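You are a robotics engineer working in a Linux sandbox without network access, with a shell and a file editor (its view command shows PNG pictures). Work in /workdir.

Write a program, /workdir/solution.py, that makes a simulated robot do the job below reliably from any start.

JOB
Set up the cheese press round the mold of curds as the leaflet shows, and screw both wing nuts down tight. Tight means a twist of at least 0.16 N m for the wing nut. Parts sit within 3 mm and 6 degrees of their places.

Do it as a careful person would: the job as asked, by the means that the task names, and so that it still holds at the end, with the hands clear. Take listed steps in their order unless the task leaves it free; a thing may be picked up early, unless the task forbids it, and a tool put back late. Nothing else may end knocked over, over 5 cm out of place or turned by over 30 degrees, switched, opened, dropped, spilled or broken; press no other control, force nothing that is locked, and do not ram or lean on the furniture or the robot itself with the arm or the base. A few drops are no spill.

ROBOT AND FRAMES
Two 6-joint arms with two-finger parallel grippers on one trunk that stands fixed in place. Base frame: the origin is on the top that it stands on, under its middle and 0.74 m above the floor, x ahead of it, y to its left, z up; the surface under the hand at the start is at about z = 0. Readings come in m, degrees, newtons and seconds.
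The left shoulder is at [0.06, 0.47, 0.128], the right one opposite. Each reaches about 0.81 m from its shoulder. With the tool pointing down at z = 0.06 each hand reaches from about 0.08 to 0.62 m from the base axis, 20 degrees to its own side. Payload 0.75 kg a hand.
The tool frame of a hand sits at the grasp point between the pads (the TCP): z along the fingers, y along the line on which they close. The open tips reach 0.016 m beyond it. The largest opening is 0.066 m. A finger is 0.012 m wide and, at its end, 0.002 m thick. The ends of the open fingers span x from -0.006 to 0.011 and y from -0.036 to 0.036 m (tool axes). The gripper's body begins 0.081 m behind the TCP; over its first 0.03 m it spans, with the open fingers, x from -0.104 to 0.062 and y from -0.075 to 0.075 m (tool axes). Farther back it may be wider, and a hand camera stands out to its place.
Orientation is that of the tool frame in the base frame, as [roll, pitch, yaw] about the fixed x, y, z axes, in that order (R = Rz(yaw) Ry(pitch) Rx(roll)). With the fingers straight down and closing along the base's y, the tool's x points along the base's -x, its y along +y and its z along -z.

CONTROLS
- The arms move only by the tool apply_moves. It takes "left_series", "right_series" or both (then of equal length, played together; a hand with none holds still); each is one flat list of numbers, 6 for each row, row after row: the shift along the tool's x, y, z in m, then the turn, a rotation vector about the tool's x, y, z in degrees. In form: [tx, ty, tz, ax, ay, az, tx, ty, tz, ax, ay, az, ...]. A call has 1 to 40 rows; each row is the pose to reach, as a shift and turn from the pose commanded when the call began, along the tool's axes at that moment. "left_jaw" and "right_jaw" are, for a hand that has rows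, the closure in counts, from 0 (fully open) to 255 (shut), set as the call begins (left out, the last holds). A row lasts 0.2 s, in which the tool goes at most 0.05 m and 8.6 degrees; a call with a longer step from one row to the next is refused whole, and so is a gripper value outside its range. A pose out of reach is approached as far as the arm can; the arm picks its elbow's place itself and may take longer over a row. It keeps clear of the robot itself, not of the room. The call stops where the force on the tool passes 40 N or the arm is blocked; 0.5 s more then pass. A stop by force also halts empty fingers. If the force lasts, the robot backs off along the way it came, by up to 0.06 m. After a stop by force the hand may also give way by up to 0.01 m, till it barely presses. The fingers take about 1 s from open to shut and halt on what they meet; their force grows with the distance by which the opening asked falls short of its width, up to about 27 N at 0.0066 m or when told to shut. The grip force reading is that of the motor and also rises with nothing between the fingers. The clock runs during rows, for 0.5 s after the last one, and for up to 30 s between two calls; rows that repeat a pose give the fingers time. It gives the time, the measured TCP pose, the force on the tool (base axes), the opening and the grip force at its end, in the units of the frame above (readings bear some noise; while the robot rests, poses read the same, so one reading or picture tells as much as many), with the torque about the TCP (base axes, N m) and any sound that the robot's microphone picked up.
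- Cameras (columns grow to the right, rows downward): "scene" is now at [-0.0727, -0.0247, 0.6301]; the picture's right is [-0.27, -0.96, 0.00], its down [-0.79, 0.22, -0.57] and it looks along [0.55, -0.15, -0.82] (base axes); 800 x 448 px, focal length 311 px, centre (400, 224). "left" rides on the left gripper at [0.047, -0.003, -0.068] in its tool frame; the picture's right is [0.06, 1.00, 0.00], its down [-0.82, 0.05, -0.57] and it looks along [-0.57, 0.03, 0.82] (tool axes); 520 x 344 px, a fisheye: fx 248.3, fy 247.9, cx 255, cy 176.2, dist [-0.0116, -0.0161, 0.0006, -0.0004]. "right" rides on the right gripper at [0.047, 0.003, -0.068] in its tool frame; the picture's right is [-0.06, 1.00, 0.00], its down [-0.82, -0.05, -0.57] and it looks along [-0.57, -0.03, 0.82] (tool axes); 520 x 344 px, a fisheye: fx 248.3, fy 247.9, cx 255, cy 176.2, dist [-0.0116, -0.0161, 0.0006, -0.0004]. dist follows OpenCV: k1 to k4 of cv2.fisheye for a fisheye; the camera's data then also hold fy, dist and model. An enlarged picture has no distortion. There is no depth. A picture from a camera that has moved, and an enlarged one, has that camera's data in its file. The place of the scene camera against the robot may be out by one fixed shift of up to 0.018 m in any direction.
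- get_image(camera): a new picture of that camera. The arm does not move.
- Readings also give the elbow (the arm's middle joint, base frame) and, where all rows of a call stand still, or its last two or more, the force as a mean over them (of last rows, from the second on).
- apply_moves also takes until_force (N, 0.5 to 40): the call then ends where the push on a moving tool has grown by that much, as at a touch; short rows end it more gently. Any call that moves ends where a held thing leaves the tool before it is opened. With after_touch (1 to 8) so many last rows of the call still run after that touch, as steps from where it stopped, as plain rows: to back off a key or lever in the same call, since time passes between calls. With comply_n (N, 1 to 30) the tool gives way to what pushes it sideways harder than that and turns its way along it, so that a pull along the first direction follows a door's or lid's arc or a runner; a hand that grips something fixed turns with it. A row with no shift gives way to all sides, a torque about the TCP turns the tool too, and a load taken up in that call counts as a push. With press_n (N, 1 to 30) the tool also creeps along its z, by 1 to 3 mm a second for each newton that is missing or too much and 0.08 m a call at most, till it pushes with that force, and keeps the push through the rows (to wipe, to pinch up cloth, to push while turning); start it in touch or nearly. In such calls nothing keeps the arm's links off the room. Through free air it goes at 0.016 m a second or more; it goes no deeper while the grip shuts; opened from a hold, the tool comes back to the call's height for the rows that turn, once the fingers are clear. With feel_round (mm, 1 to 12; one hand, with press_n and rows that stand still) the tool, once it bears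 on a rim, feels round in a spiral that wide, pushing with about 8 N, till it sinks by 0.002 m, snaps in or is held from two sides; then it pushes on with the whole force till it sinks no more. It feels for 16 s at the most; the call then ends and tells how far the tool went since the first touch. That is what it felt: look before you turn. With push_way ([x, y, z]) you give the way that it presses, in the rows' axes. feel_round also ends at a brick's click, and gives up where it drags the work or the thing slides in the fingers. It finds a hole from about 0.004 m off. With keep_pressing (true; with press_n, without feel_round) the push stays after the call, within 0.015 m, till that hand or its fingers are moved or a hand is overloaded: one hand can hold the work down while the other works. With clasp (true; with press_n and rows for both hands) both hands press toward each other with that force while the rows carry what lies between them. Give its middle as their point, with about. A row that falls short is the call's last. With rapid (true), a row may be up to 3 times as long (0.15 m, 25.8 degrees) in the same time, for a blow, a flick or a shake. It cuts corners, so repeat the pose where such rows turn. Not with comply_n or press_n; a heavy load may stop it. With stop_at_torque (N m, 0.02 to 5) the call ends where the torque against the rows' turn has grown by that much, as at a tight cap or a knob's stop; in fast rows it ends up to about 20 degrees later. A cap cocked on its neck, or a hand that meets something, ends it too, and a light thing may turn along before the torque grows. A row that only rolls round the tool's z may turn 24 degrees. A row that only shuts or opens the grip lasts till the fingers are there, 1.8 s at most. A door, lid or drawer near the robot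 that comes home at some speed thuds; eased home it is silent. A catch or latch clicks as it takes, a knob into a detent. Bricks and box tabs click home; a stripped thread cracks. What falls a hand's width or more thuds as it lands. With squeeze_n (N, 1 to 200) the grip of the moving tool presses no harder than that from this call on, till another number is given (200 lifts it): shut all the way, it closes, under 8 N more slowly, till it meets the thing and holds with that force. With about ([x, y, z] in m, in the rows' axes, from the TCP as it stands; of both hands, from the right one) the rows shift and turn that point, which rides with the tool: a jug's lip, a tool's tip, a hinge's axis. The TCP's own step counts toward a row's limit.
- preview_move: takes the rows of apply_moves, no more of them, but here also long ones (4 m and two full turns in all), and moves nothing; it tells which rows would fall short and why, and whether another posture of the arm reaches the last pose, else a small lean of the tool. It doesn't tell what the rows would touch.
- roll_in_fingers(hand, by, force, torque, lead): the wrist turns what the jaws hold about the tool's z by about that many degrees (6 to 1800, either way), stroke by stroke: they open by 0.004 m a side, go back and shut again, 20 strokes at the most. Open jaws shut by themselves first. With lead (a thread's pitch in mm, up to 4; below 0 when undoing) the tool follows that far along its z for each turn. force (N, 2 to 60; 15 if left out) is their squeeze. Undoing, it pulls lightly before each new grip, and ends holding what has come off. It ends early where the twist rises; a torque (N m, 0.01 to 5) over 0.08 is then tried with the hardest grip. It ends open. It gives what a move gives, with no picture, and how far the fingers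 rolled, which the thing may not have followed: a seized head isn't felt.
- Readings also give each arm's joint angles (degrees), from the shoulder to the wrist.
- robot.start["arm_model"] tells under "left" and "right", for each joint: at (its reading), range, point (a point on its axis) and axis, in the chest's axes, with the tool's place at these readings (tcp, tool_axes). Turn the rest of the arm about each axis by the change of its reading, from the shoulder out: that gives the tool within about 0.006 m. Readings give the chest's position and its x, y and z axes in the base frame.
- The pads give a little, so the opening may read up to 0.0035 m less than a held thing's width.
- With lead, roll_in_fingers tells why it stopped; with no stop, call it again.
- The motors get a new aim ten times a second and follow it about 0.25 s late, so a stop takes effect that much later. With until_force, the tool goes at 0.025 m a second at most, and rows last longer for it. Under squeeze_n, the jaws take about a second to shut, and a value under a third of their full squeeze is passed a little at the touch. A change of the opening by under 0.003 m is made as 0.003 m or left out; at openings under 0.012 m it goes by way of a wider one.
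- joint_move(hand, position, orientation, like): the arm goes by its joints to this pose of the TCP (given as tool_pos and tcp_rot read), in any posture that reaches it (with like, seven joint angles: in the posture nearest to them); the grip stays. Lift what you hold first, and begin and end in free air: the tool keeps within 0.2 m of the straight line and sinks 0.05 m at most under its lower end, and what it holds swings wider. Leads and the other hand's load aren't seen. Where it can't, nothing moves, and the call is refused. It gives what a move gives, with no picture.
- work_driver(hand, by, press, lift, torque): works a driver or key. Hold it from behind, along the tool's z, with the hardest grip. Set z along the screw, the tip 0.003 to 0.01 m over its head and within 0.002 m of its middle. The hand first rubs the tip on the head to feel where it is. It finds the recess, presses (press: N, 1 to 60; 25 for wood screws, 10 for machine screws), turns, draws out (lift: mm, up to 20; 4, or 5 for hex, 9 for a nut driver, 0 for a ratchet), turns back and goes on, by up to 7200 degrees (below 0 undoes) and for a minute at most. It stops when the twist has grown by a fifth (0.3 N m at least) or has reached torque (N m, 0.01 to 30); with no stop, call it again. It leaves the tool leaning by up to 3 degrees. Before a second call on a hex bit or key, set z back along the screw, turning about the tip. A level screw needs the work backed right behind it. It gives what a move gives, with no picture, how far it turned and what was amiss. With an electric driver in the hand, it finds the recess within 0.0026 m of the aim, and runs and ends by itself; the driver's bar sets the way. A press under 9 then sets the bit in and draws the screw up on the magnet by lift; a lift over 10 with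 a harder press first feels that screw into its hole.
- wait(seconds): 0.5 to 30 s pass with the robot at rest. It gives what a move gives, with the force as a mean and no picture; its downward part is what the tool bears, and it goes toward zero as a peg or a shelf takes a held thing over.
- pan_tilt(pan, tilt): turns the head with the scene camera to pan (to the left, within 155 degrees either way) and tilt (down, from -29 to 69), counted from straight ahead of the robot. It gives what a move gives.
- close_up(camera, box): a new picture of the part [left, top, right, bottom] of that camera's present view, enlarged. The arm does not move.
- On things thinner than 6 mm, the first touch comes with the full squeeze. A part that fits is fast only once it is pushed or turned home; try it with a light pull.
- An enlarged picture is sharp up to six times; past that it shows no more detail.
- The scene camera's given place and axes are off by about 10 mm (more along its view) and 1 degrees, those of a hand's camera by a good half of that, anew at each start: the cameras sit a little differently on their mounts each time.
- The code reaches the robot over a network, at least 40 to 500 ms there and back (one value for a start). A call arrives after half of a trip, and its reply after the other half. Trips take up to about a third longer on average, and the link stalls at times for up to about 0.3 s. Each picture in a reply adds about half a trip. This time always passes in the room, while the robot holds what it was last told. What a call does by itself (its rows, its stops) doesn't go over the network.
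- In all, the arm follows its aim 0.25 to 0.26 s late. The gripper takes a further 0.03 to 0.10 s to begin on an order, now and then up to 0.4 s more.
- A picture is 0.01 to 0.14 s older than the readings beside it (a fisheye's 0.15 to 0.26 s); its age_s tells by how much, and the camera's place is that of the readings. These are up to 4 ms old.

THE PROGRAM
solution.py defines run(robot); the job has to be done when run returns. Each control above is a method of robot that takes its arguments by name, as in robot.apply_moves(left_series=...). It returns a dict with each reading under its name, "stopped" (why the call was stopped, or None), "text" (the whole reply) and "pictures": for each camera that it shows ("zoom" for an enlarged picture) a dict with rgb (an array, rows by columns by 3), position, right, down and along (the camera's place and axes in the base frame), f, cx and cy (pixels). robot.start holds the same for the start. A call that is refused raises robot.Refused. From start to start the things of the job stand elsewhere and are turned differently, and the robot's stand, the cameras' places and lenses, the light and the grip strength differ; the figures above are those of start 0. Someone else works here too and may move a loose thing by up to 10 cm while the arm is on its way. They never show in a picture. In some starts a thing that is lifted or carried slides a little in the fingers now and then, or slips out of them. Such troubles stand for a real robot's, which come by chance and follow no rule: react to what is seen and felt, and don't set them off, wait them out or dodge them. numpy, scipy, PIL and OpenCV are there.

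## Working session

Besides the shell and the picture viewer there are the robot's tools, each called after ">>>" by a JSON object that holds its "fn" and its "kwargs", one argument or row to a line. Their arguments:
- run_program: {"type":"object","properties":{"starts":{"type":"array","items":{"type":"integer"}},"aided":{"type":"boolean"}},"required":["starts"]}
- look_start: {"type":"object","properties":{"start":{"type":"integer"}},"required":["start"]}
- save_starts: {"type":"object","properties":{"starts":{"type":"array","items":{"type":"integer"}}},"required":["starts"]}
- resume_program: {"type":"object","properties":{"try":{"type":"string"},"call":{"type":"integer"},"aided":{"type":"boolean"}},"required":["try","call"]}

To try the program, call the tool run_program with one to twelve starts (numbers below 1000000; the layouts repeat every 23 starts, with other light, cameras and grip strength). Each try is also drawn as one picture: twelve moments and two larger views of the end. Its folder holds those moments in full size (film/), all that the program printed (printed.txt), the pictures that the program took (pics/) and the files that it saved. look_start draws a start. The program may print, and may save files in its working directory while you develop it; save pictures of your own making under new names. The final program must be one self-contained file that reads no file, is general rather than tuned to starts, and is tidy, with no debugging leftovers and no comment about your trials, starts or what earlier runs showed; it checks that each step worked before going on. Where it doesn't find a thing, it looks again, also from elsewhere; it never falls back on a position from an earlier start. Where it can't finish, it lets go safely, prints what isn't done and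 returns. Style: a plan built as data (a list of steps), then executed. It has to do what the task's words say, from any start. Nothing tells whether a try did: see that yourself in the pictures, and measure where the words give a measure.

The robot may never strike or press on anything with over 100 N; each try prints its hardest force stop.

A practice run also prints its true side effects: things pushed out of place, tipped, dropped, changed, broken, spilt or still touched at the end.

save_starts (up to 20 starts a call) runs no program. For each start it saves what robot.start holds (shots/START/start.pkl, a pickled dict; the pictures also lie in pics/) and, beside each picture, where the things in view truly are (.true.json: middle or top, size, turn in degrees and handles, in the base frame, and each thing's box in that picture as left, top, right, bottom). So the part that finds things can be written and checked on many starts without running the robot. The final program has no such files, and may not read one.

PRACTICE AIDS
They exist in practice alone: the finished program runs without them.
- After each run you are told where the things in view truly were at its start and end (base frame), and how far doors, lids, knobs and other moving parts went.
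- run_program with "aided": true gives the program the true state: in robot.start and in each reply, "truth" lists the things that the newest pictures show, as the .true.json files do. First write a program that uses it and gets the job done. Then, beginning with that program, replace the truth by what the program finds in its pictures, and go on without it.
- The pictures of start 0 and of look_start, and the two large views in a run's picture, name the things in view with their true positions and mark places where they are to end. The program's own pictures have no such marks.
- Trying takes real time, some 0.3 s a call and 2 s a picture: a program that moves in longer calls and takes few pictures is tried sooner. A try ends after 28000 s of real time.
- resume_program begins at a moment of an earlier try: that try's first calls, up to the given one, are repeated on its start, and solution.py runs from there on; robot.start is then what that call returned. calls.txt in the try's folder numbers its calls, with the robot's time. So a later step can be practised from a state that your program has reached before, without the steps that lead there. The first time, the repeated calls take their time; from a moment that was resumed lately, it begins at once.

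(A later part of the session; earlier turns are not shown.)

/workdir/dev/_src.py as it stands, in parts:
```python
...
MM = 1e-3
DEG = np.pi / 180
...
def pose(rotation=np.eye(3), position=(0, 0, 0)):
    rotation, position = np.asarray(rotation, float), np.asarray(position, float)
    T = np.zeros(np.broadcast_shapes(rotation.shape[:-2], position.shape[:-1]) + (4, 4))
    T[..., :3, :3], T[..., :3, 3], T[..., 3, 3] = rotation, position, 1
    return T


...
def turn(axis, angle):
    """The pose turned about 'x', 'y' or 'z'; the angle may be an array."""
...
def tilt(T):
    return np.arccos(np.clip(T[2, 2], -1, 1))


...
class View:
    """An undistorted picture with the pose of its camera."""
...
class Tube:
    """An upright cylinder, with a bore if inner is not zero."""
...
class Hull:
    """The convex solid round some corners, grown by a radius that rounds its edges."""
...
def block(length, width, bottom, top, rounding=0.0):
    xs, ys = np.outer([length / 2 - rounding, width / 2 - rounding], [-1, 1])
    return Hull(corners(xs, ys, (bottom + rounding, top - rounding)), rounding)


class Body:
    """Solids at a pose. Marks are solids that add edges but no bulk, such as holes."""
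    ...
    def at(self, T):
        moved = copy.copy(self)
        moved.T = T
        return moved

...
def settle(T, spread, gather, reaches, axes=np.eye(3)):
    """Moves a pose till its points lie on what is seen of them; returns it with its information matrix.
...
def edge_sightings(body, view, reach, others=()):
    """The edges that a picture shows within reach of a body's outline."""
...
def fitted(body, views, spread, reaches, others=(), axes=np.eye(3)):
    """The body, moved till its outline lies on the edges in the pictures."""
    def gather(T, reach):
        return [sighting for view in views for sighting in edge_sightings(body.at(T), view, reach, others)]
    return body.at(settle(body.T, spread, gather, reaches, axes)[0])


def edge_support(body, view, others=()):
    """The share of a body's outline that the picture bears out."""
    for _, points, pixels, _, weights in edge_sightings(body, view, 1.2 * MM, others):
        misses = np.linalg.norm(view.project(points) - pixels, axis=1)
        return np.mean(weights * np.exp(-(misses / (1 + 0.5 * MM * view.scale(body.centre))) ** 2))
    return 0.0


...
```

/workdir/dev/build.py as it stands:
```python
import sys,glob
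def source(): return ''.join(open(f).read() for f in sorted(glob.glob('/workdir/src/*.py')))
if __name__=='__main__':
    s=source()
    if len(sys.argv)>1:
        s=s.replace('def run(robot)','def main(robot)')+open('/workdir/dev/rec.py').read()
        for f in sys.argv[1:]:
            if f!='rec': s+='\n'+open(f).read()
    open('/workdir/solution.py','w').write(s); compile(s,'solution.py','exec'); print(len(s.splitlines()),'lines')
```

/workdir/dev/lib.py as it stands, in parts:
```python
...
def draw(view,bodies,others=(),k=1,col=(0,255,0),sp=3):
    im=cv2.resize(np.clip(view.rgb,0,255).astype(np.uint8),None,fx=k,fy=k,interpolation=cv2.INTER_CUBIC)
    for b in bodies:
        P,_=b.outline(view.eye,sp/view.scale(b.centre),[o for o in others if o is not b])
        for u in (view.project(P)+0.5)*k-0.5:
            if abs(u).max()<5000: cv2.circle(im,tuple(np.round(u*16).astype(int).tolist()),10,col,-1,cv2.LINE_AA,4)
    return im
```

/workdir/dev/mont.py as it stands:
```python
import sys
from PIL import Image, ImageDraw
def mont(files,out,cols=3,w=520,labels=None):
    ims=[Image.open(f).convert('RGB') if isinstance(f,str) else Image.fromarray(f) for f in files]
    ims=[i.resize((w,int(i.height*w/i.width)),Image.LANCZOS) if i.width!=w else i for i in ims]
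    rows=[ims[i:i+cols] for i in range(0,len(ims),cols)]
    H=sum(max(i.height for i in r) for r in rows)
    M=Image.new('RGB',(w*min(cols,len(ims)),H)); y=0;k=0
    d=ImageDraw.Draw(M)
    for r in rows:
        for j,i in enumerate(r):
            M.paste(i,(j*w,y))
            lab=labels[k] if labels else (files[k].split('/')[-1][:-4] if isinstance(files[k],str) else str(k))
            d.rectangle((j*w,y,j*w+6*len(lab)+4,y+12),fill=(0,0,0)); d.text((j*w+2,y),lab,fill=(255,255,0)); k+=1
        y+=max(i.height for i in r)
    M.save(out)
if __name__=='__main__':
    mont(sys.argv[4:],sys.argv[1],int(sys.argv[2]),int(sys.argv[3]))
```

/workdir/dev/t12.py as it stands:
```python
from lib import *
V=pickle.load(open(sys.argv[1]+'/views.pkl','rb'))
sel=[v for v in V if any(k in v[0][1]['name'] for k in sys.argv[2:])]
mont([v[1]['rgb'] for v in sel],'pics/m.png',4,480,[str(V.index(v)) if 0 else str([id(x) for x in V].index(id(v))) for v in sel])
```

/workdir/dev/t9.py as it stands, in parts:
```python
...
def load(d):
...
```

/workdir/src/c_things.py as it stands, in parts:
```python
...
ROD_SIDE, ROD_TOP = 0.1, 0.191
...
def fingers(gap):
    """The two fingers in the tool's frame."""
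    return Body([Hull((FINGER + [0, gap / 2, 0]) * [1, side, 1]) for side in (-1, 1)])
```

View /workdir/pics/m.png

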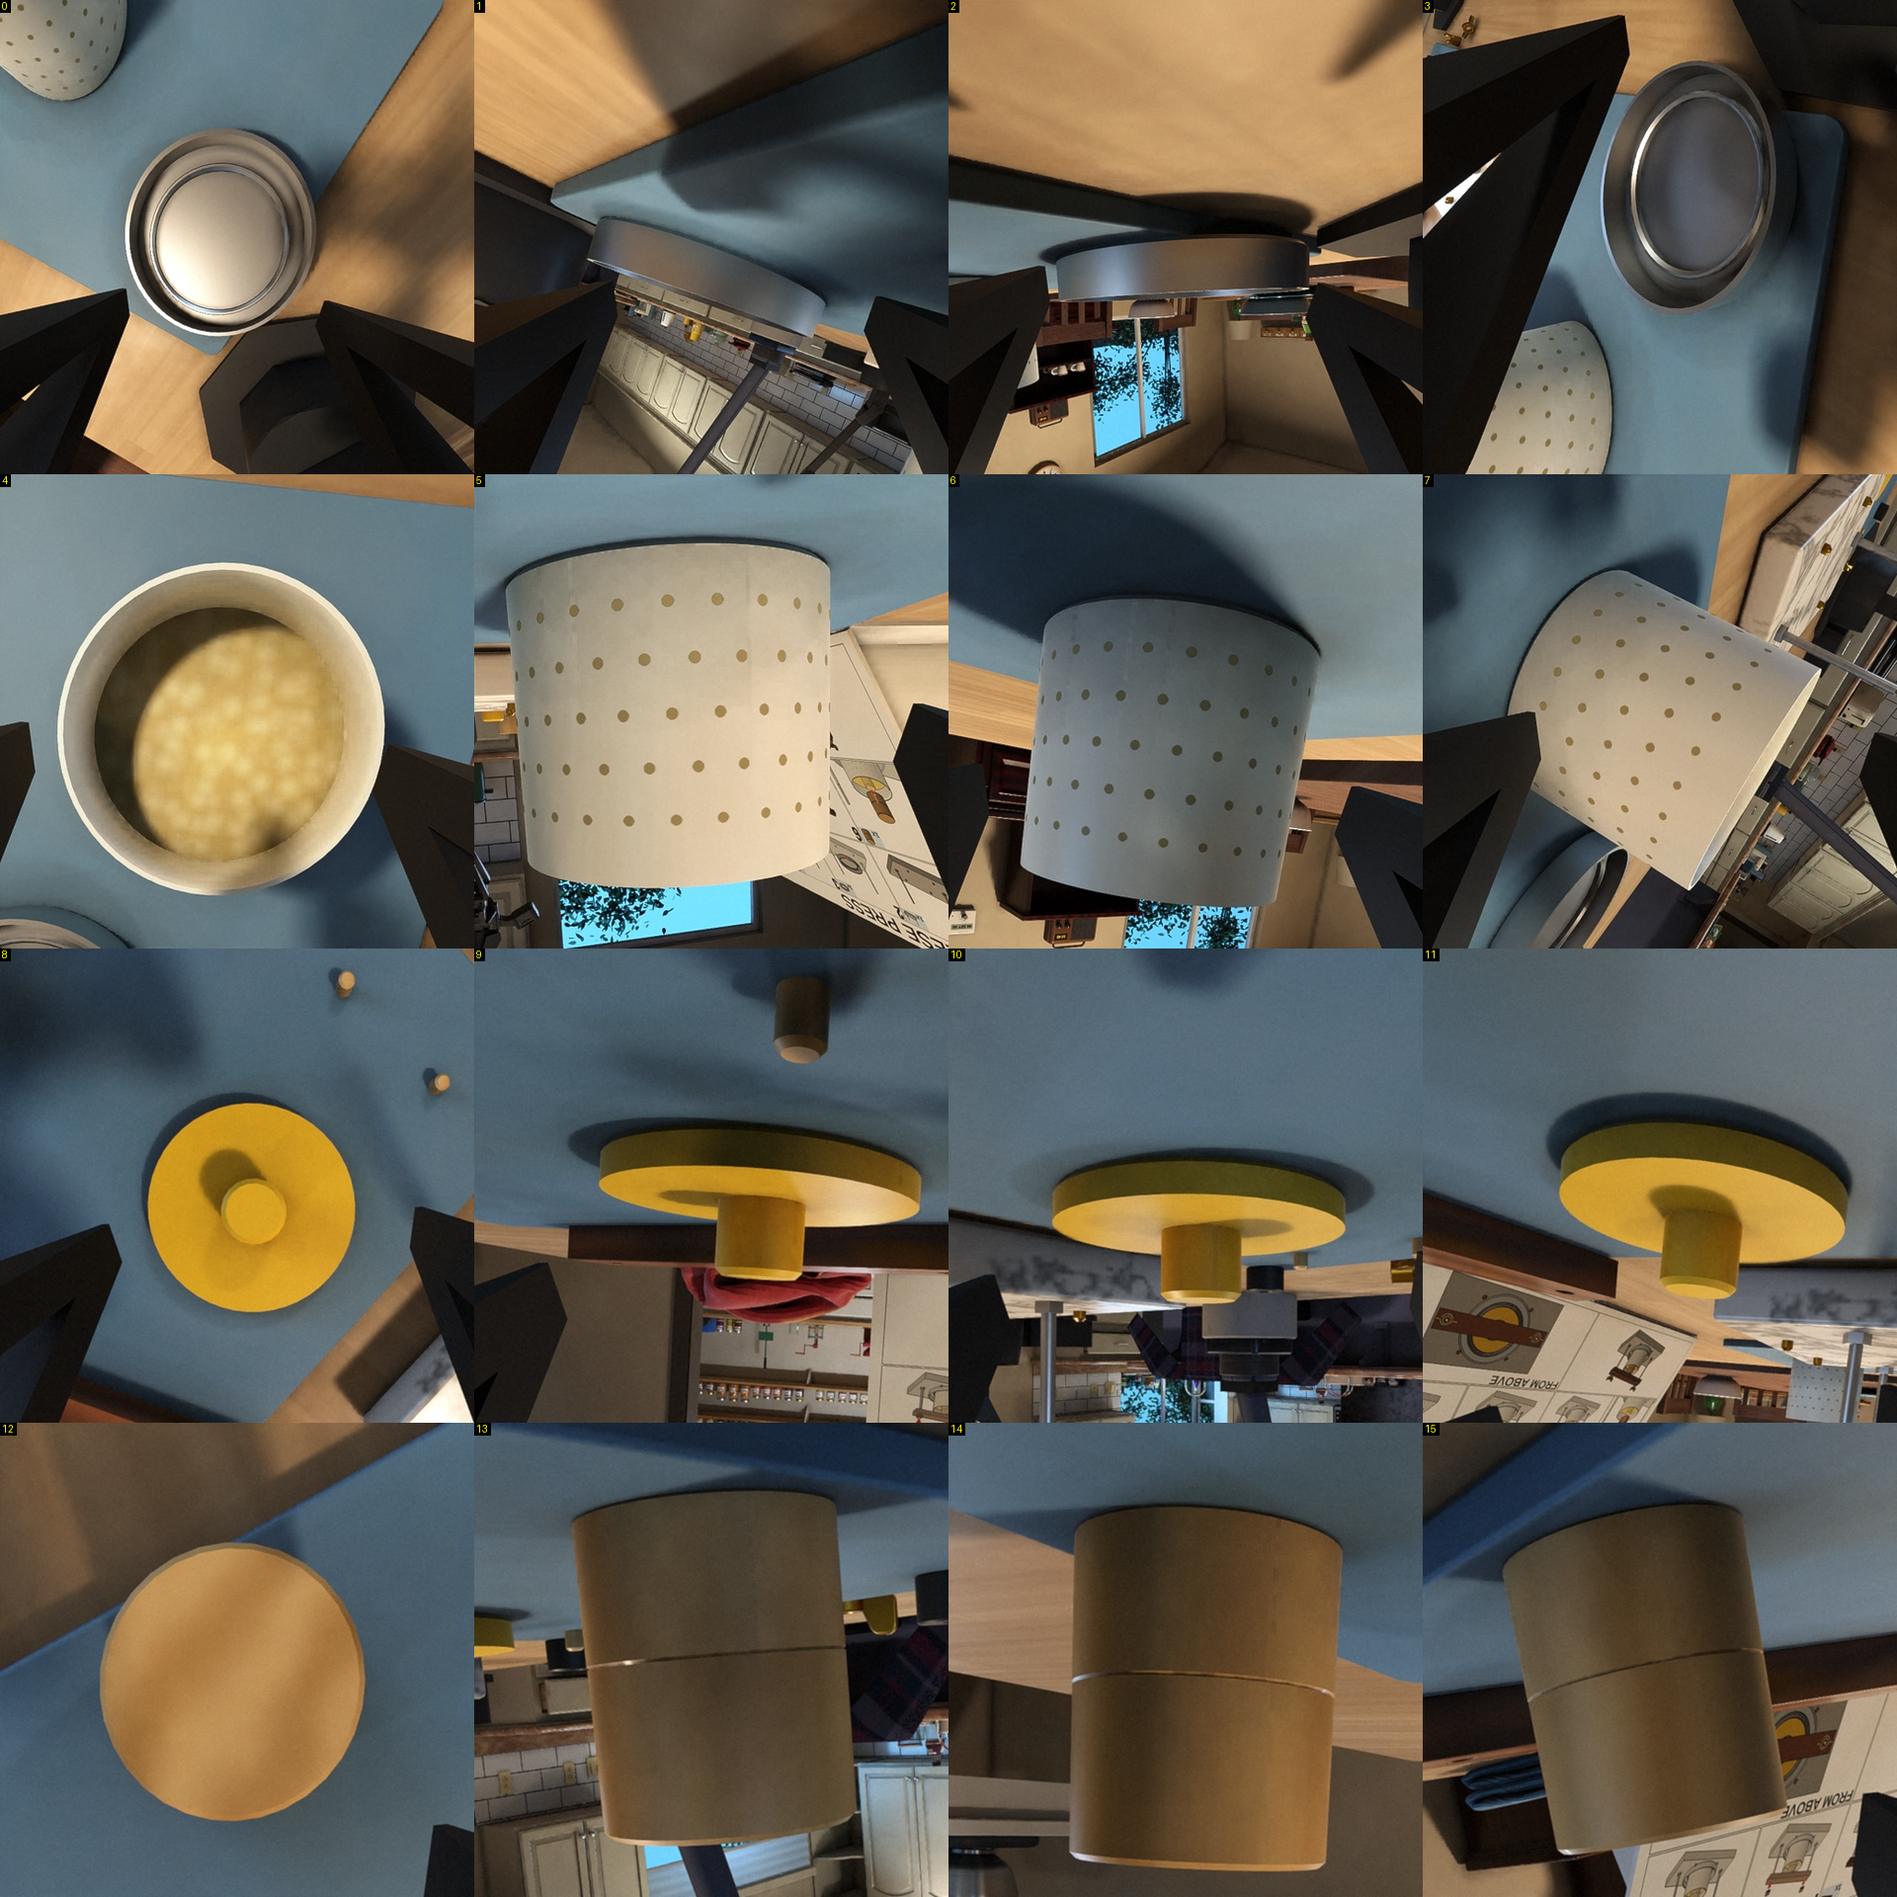

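```bash
cd /workdir; python3 dev/t12.py runs/011_start11 bar collar nut
```

```text
(no output)
```

View /workdir/pics/m.png

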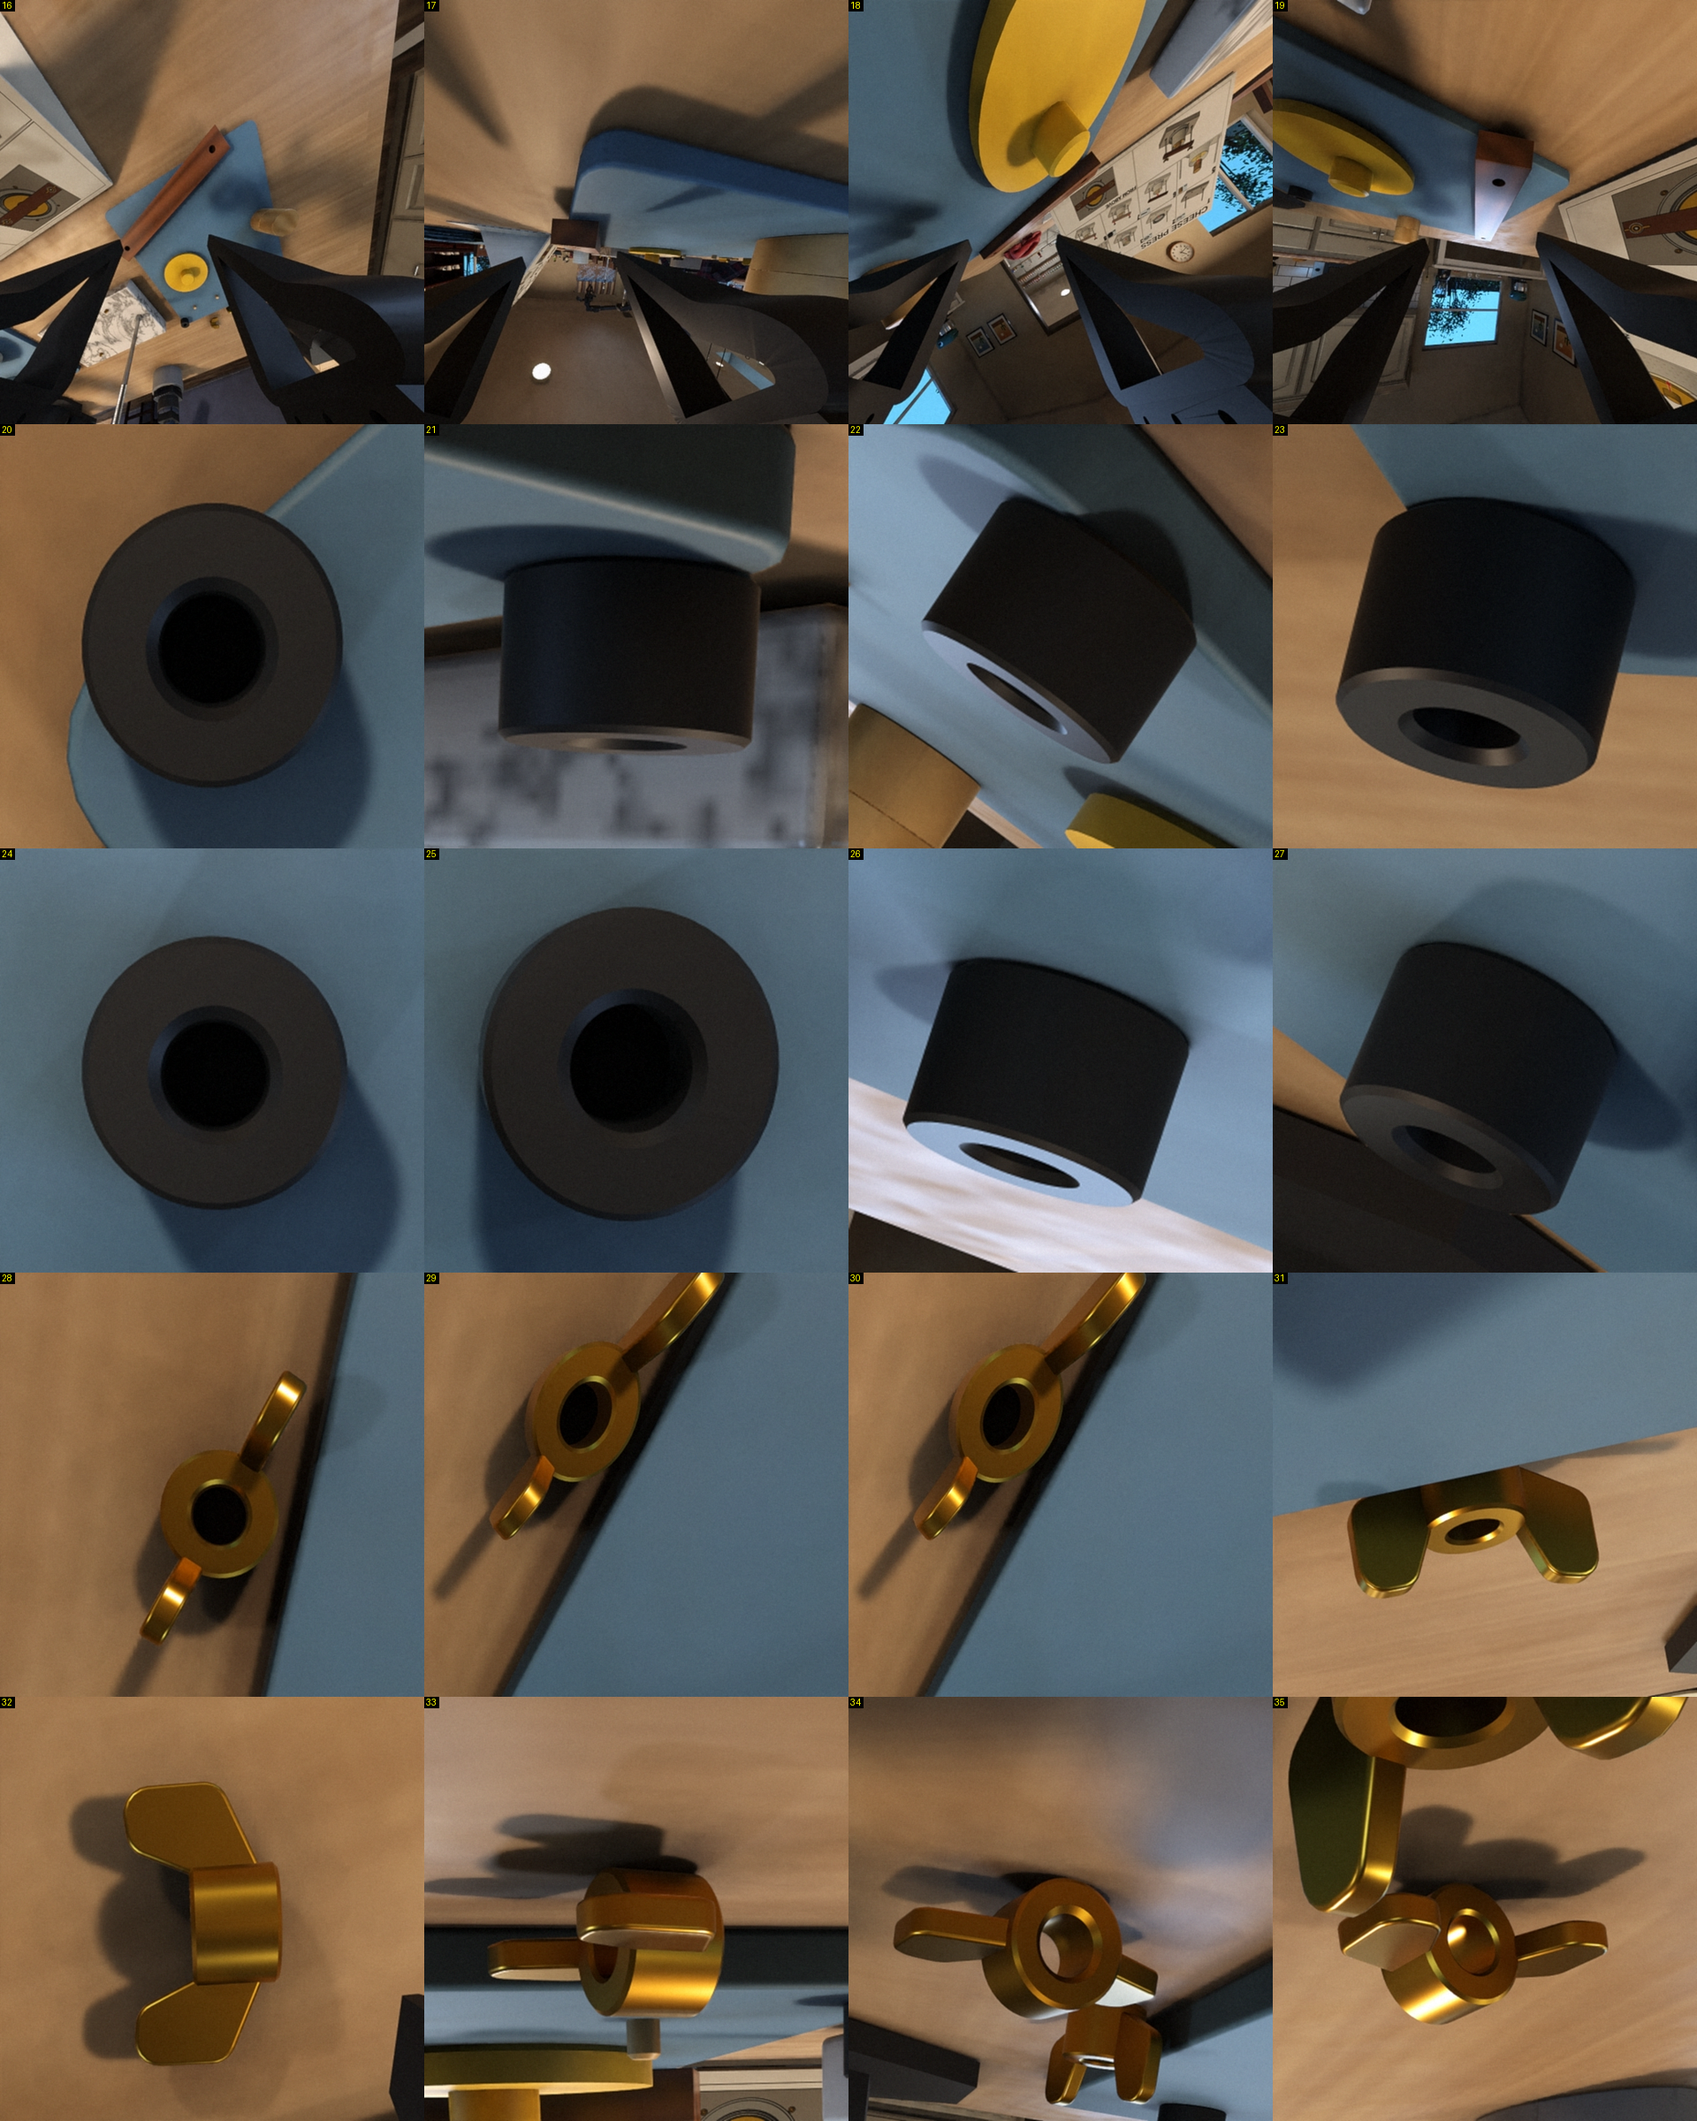

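```bash
cd /workdir; cat >> src/c_things.py <<'EOF'


# ---------------------------------------------------------------- the parts, each with its origin under its middle

def millimetres(*sizes):
    return np.array(sizes) * MM


WING = millimetres((7.5, 3), (20.2, 8.6), (21, 10.5), (21, 19.5), (19.5, 22), (17, 23), (14.5, 22), (7.5, 12.2))
PAN = Body([Tube(*millimetres(68, 70, 0, 22)), Tube(*millimetres(0, 69, 0, 2)), Tube(*millimetres(51.5, 55, 1, 7))])
MOLD = Body([Tube(*millimetres(47.5, 50, 0, 85)), Tube(*millimetres(0, 47.5, 0, 50))])
FOLLOWER = Body([Tube(*millimetres(0, 46, 0, 10)), Tube(*millimetres(0, 12.5, 10, 31.5))])
PUSHER = Body([Tube(*millimetres(13.5, 21, 0, 23)), Tube(*millimetres(0, 21, 23, 49.5))])
BAR = Body([block(*millimetres(240, 36, 0, 20))],
           [Tube(*millimetres(0, 5, 20, 20), (x, 0)) for x in (-ROD_SIDE, ROD_SIDE)])
COLLAR = Body([Tube(*millimetres(4.5, 11, 0.3, 13.7))])
NUT = Body([Tube(*millimetres(3.5, 9, 0.2, 12.8))]
           + [Hull([(side * x, y, z) for x, z in WING for y in millimetres(-1.7, 1.7)]) for side in (-1, 1)])
EOF
cat > dev/t13.py <<'EOF'
from lib import *
V=pickle.load(open('runs/011_start11/views.pkl','rb'))
B={'pan':PAN,'mold':MOLD,'follower':FOLLOWER,'pusher':PUSHER,'bar':BAR,'collar':COLLAR,'nut':NUT}
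ims=[]
for i in range(9):
    W=[v for v in V if v[0][0]==i]; t,c=W[0][0][1:]
    b=[b for k,b in B.items() if k in t['name']][0]
    best=None
    for sg in ((1,-1) if t['tilt']>20 else (1,)):
        R=turn('z',t['yaw']*DEG)@turn('x',sg*t['tilt']*DEG)
        body=b.at(pose(position=c)@R@pose(position=-b.middle)); vs=[View(v[1],v[2]) for v in W]; hs=[fingers(v[3][1]).at(v[3][0]) for v in W]
        def gather(T,reach): return [s for v,h in zip(vs,hs) for s in edge_sightings(body.at(T),v,reach,[h])]
        f=body.at(settle(body.T,[.005]*3+[.03,.03,.1],gather,np.array([5,4,3,2,1,1])*MM)[0]); sc=[edge_support(f,v,[h]) for v,h in zip(vs,hs)]
        if best is None or sum(sc)>sum(best[1]): best=f,sc
    f,sc=best; print(t['name'],(f.centre-c)*1e3,tilt(f.T)/DEG,np.array(sc))
    for k,(v,h) in enumerate(zip(vs,hs)):
        g=fitted(f,[v],[.002]*3+[.005]*3,np.array([3,2,1,1])*MM,[h]); print('     ',(g.centre-f.centre)*1e3)
        if (i,k) in((0,0),(0,3),(1,0),(2,0),(2,2),(3,2),(4,0),(4,3),(5,3),(7,0),(8,0),(8,2)): ims.append(draw(v,[g,h],[g,h],1.2,sp=7))
mont(ims,'pics/m.png',3,624)
EOF
python3 dev/t13.py
```

```text
drip pan [-0.17  0.13  0.07] 0.1804368728557532 [0.73 0.89 0.75 0.64]
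      [-0.26 -0.72 -2.78]
      [ 0.28 -0.08 -0.1 ]
      [0.85 0.57 0.39]
      [ 0.15 -0.8  -0.52]
cheese mold [ 0.24 -0.14 -0.05] 0.75078965055714 [0.7  0.54 0.5  0.67]
      [-0.1  -0.14 -0.71]
      [ 0.06 -2.54  0.07]
      [1.14 0.01 0.08]
      [-0.93 -0.27  0.09]
follower disc [-0.1  -0.07 -0.11] 0.05459194309764834 [0.95 0.86 0.83 0.73]
      [-0.1  -0.03  0.23]
      [ 0.39  0.01 -0.08]
      [0.01 0.37 0.07]
      [ 0.52  0.1  -0.37]
pusher block [ 0.43 -0.32 -0.12] 0.16561449431539751 [0.45 0.77 0.8  0.84]
      [-0.72  0.49 -1.07]
      [-1.06  1.25 -0.24]
      [ 0.77 -0.63  0.09]
      [0.09 0.1  0.03]
cross bar [ 0.2  -0.43  0.29] 0.1235593250318081 [0.77 0.74 0.76 0.85]
      [-0.67  0.28 -0.9 ]
      [ 0.05  1.75 -0.22]
      [ 1.42  0.7  -0.27]
      [ 0.65 -1.27 -1.26]
thrust collar [-0.01 -0.03  0.07] 0.8889648845026961 [0.89 0.74 0.7  0.85]
      [-0.03  0.01 -0.08]
      [ 0.63  0.33 -0.17]
      [-0.32 -0.12  0.05]
      [ 0.03  0.11 -0.01]
thrust collar [-0.18 -0.21  0.03] 0.6893212044155453 [0.85 0.9  0.68 0.84]
      [-0.09  0.   -0.21]
      [ 0.13 -0.05 -0.15]
      [-0.26  0.75  0.48]
      [-0.16  0.   -0.1 ]
wing nut [ 0.33 -0.33  0.28] 0.9950233486555528 [0.67 0.72 0.72 0.55]
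      [ 0.12 -0.04 -0.15]
      [-0.1   0.01  0.04]
      [-0.16  0.02  0.08]
      [-0.47  0.18 -0.05]
wing nut [-0.22 -0.38  0.11] 89.01502576328156 [0.75 0.77 0.81 0.61]
      [-0.07  0.02 -0.48]
      [ 1.32  0.3  -0.27]
      [-0.16 -0.42  0.03]
      [ 0.42  1.09 -0.1 ]
```

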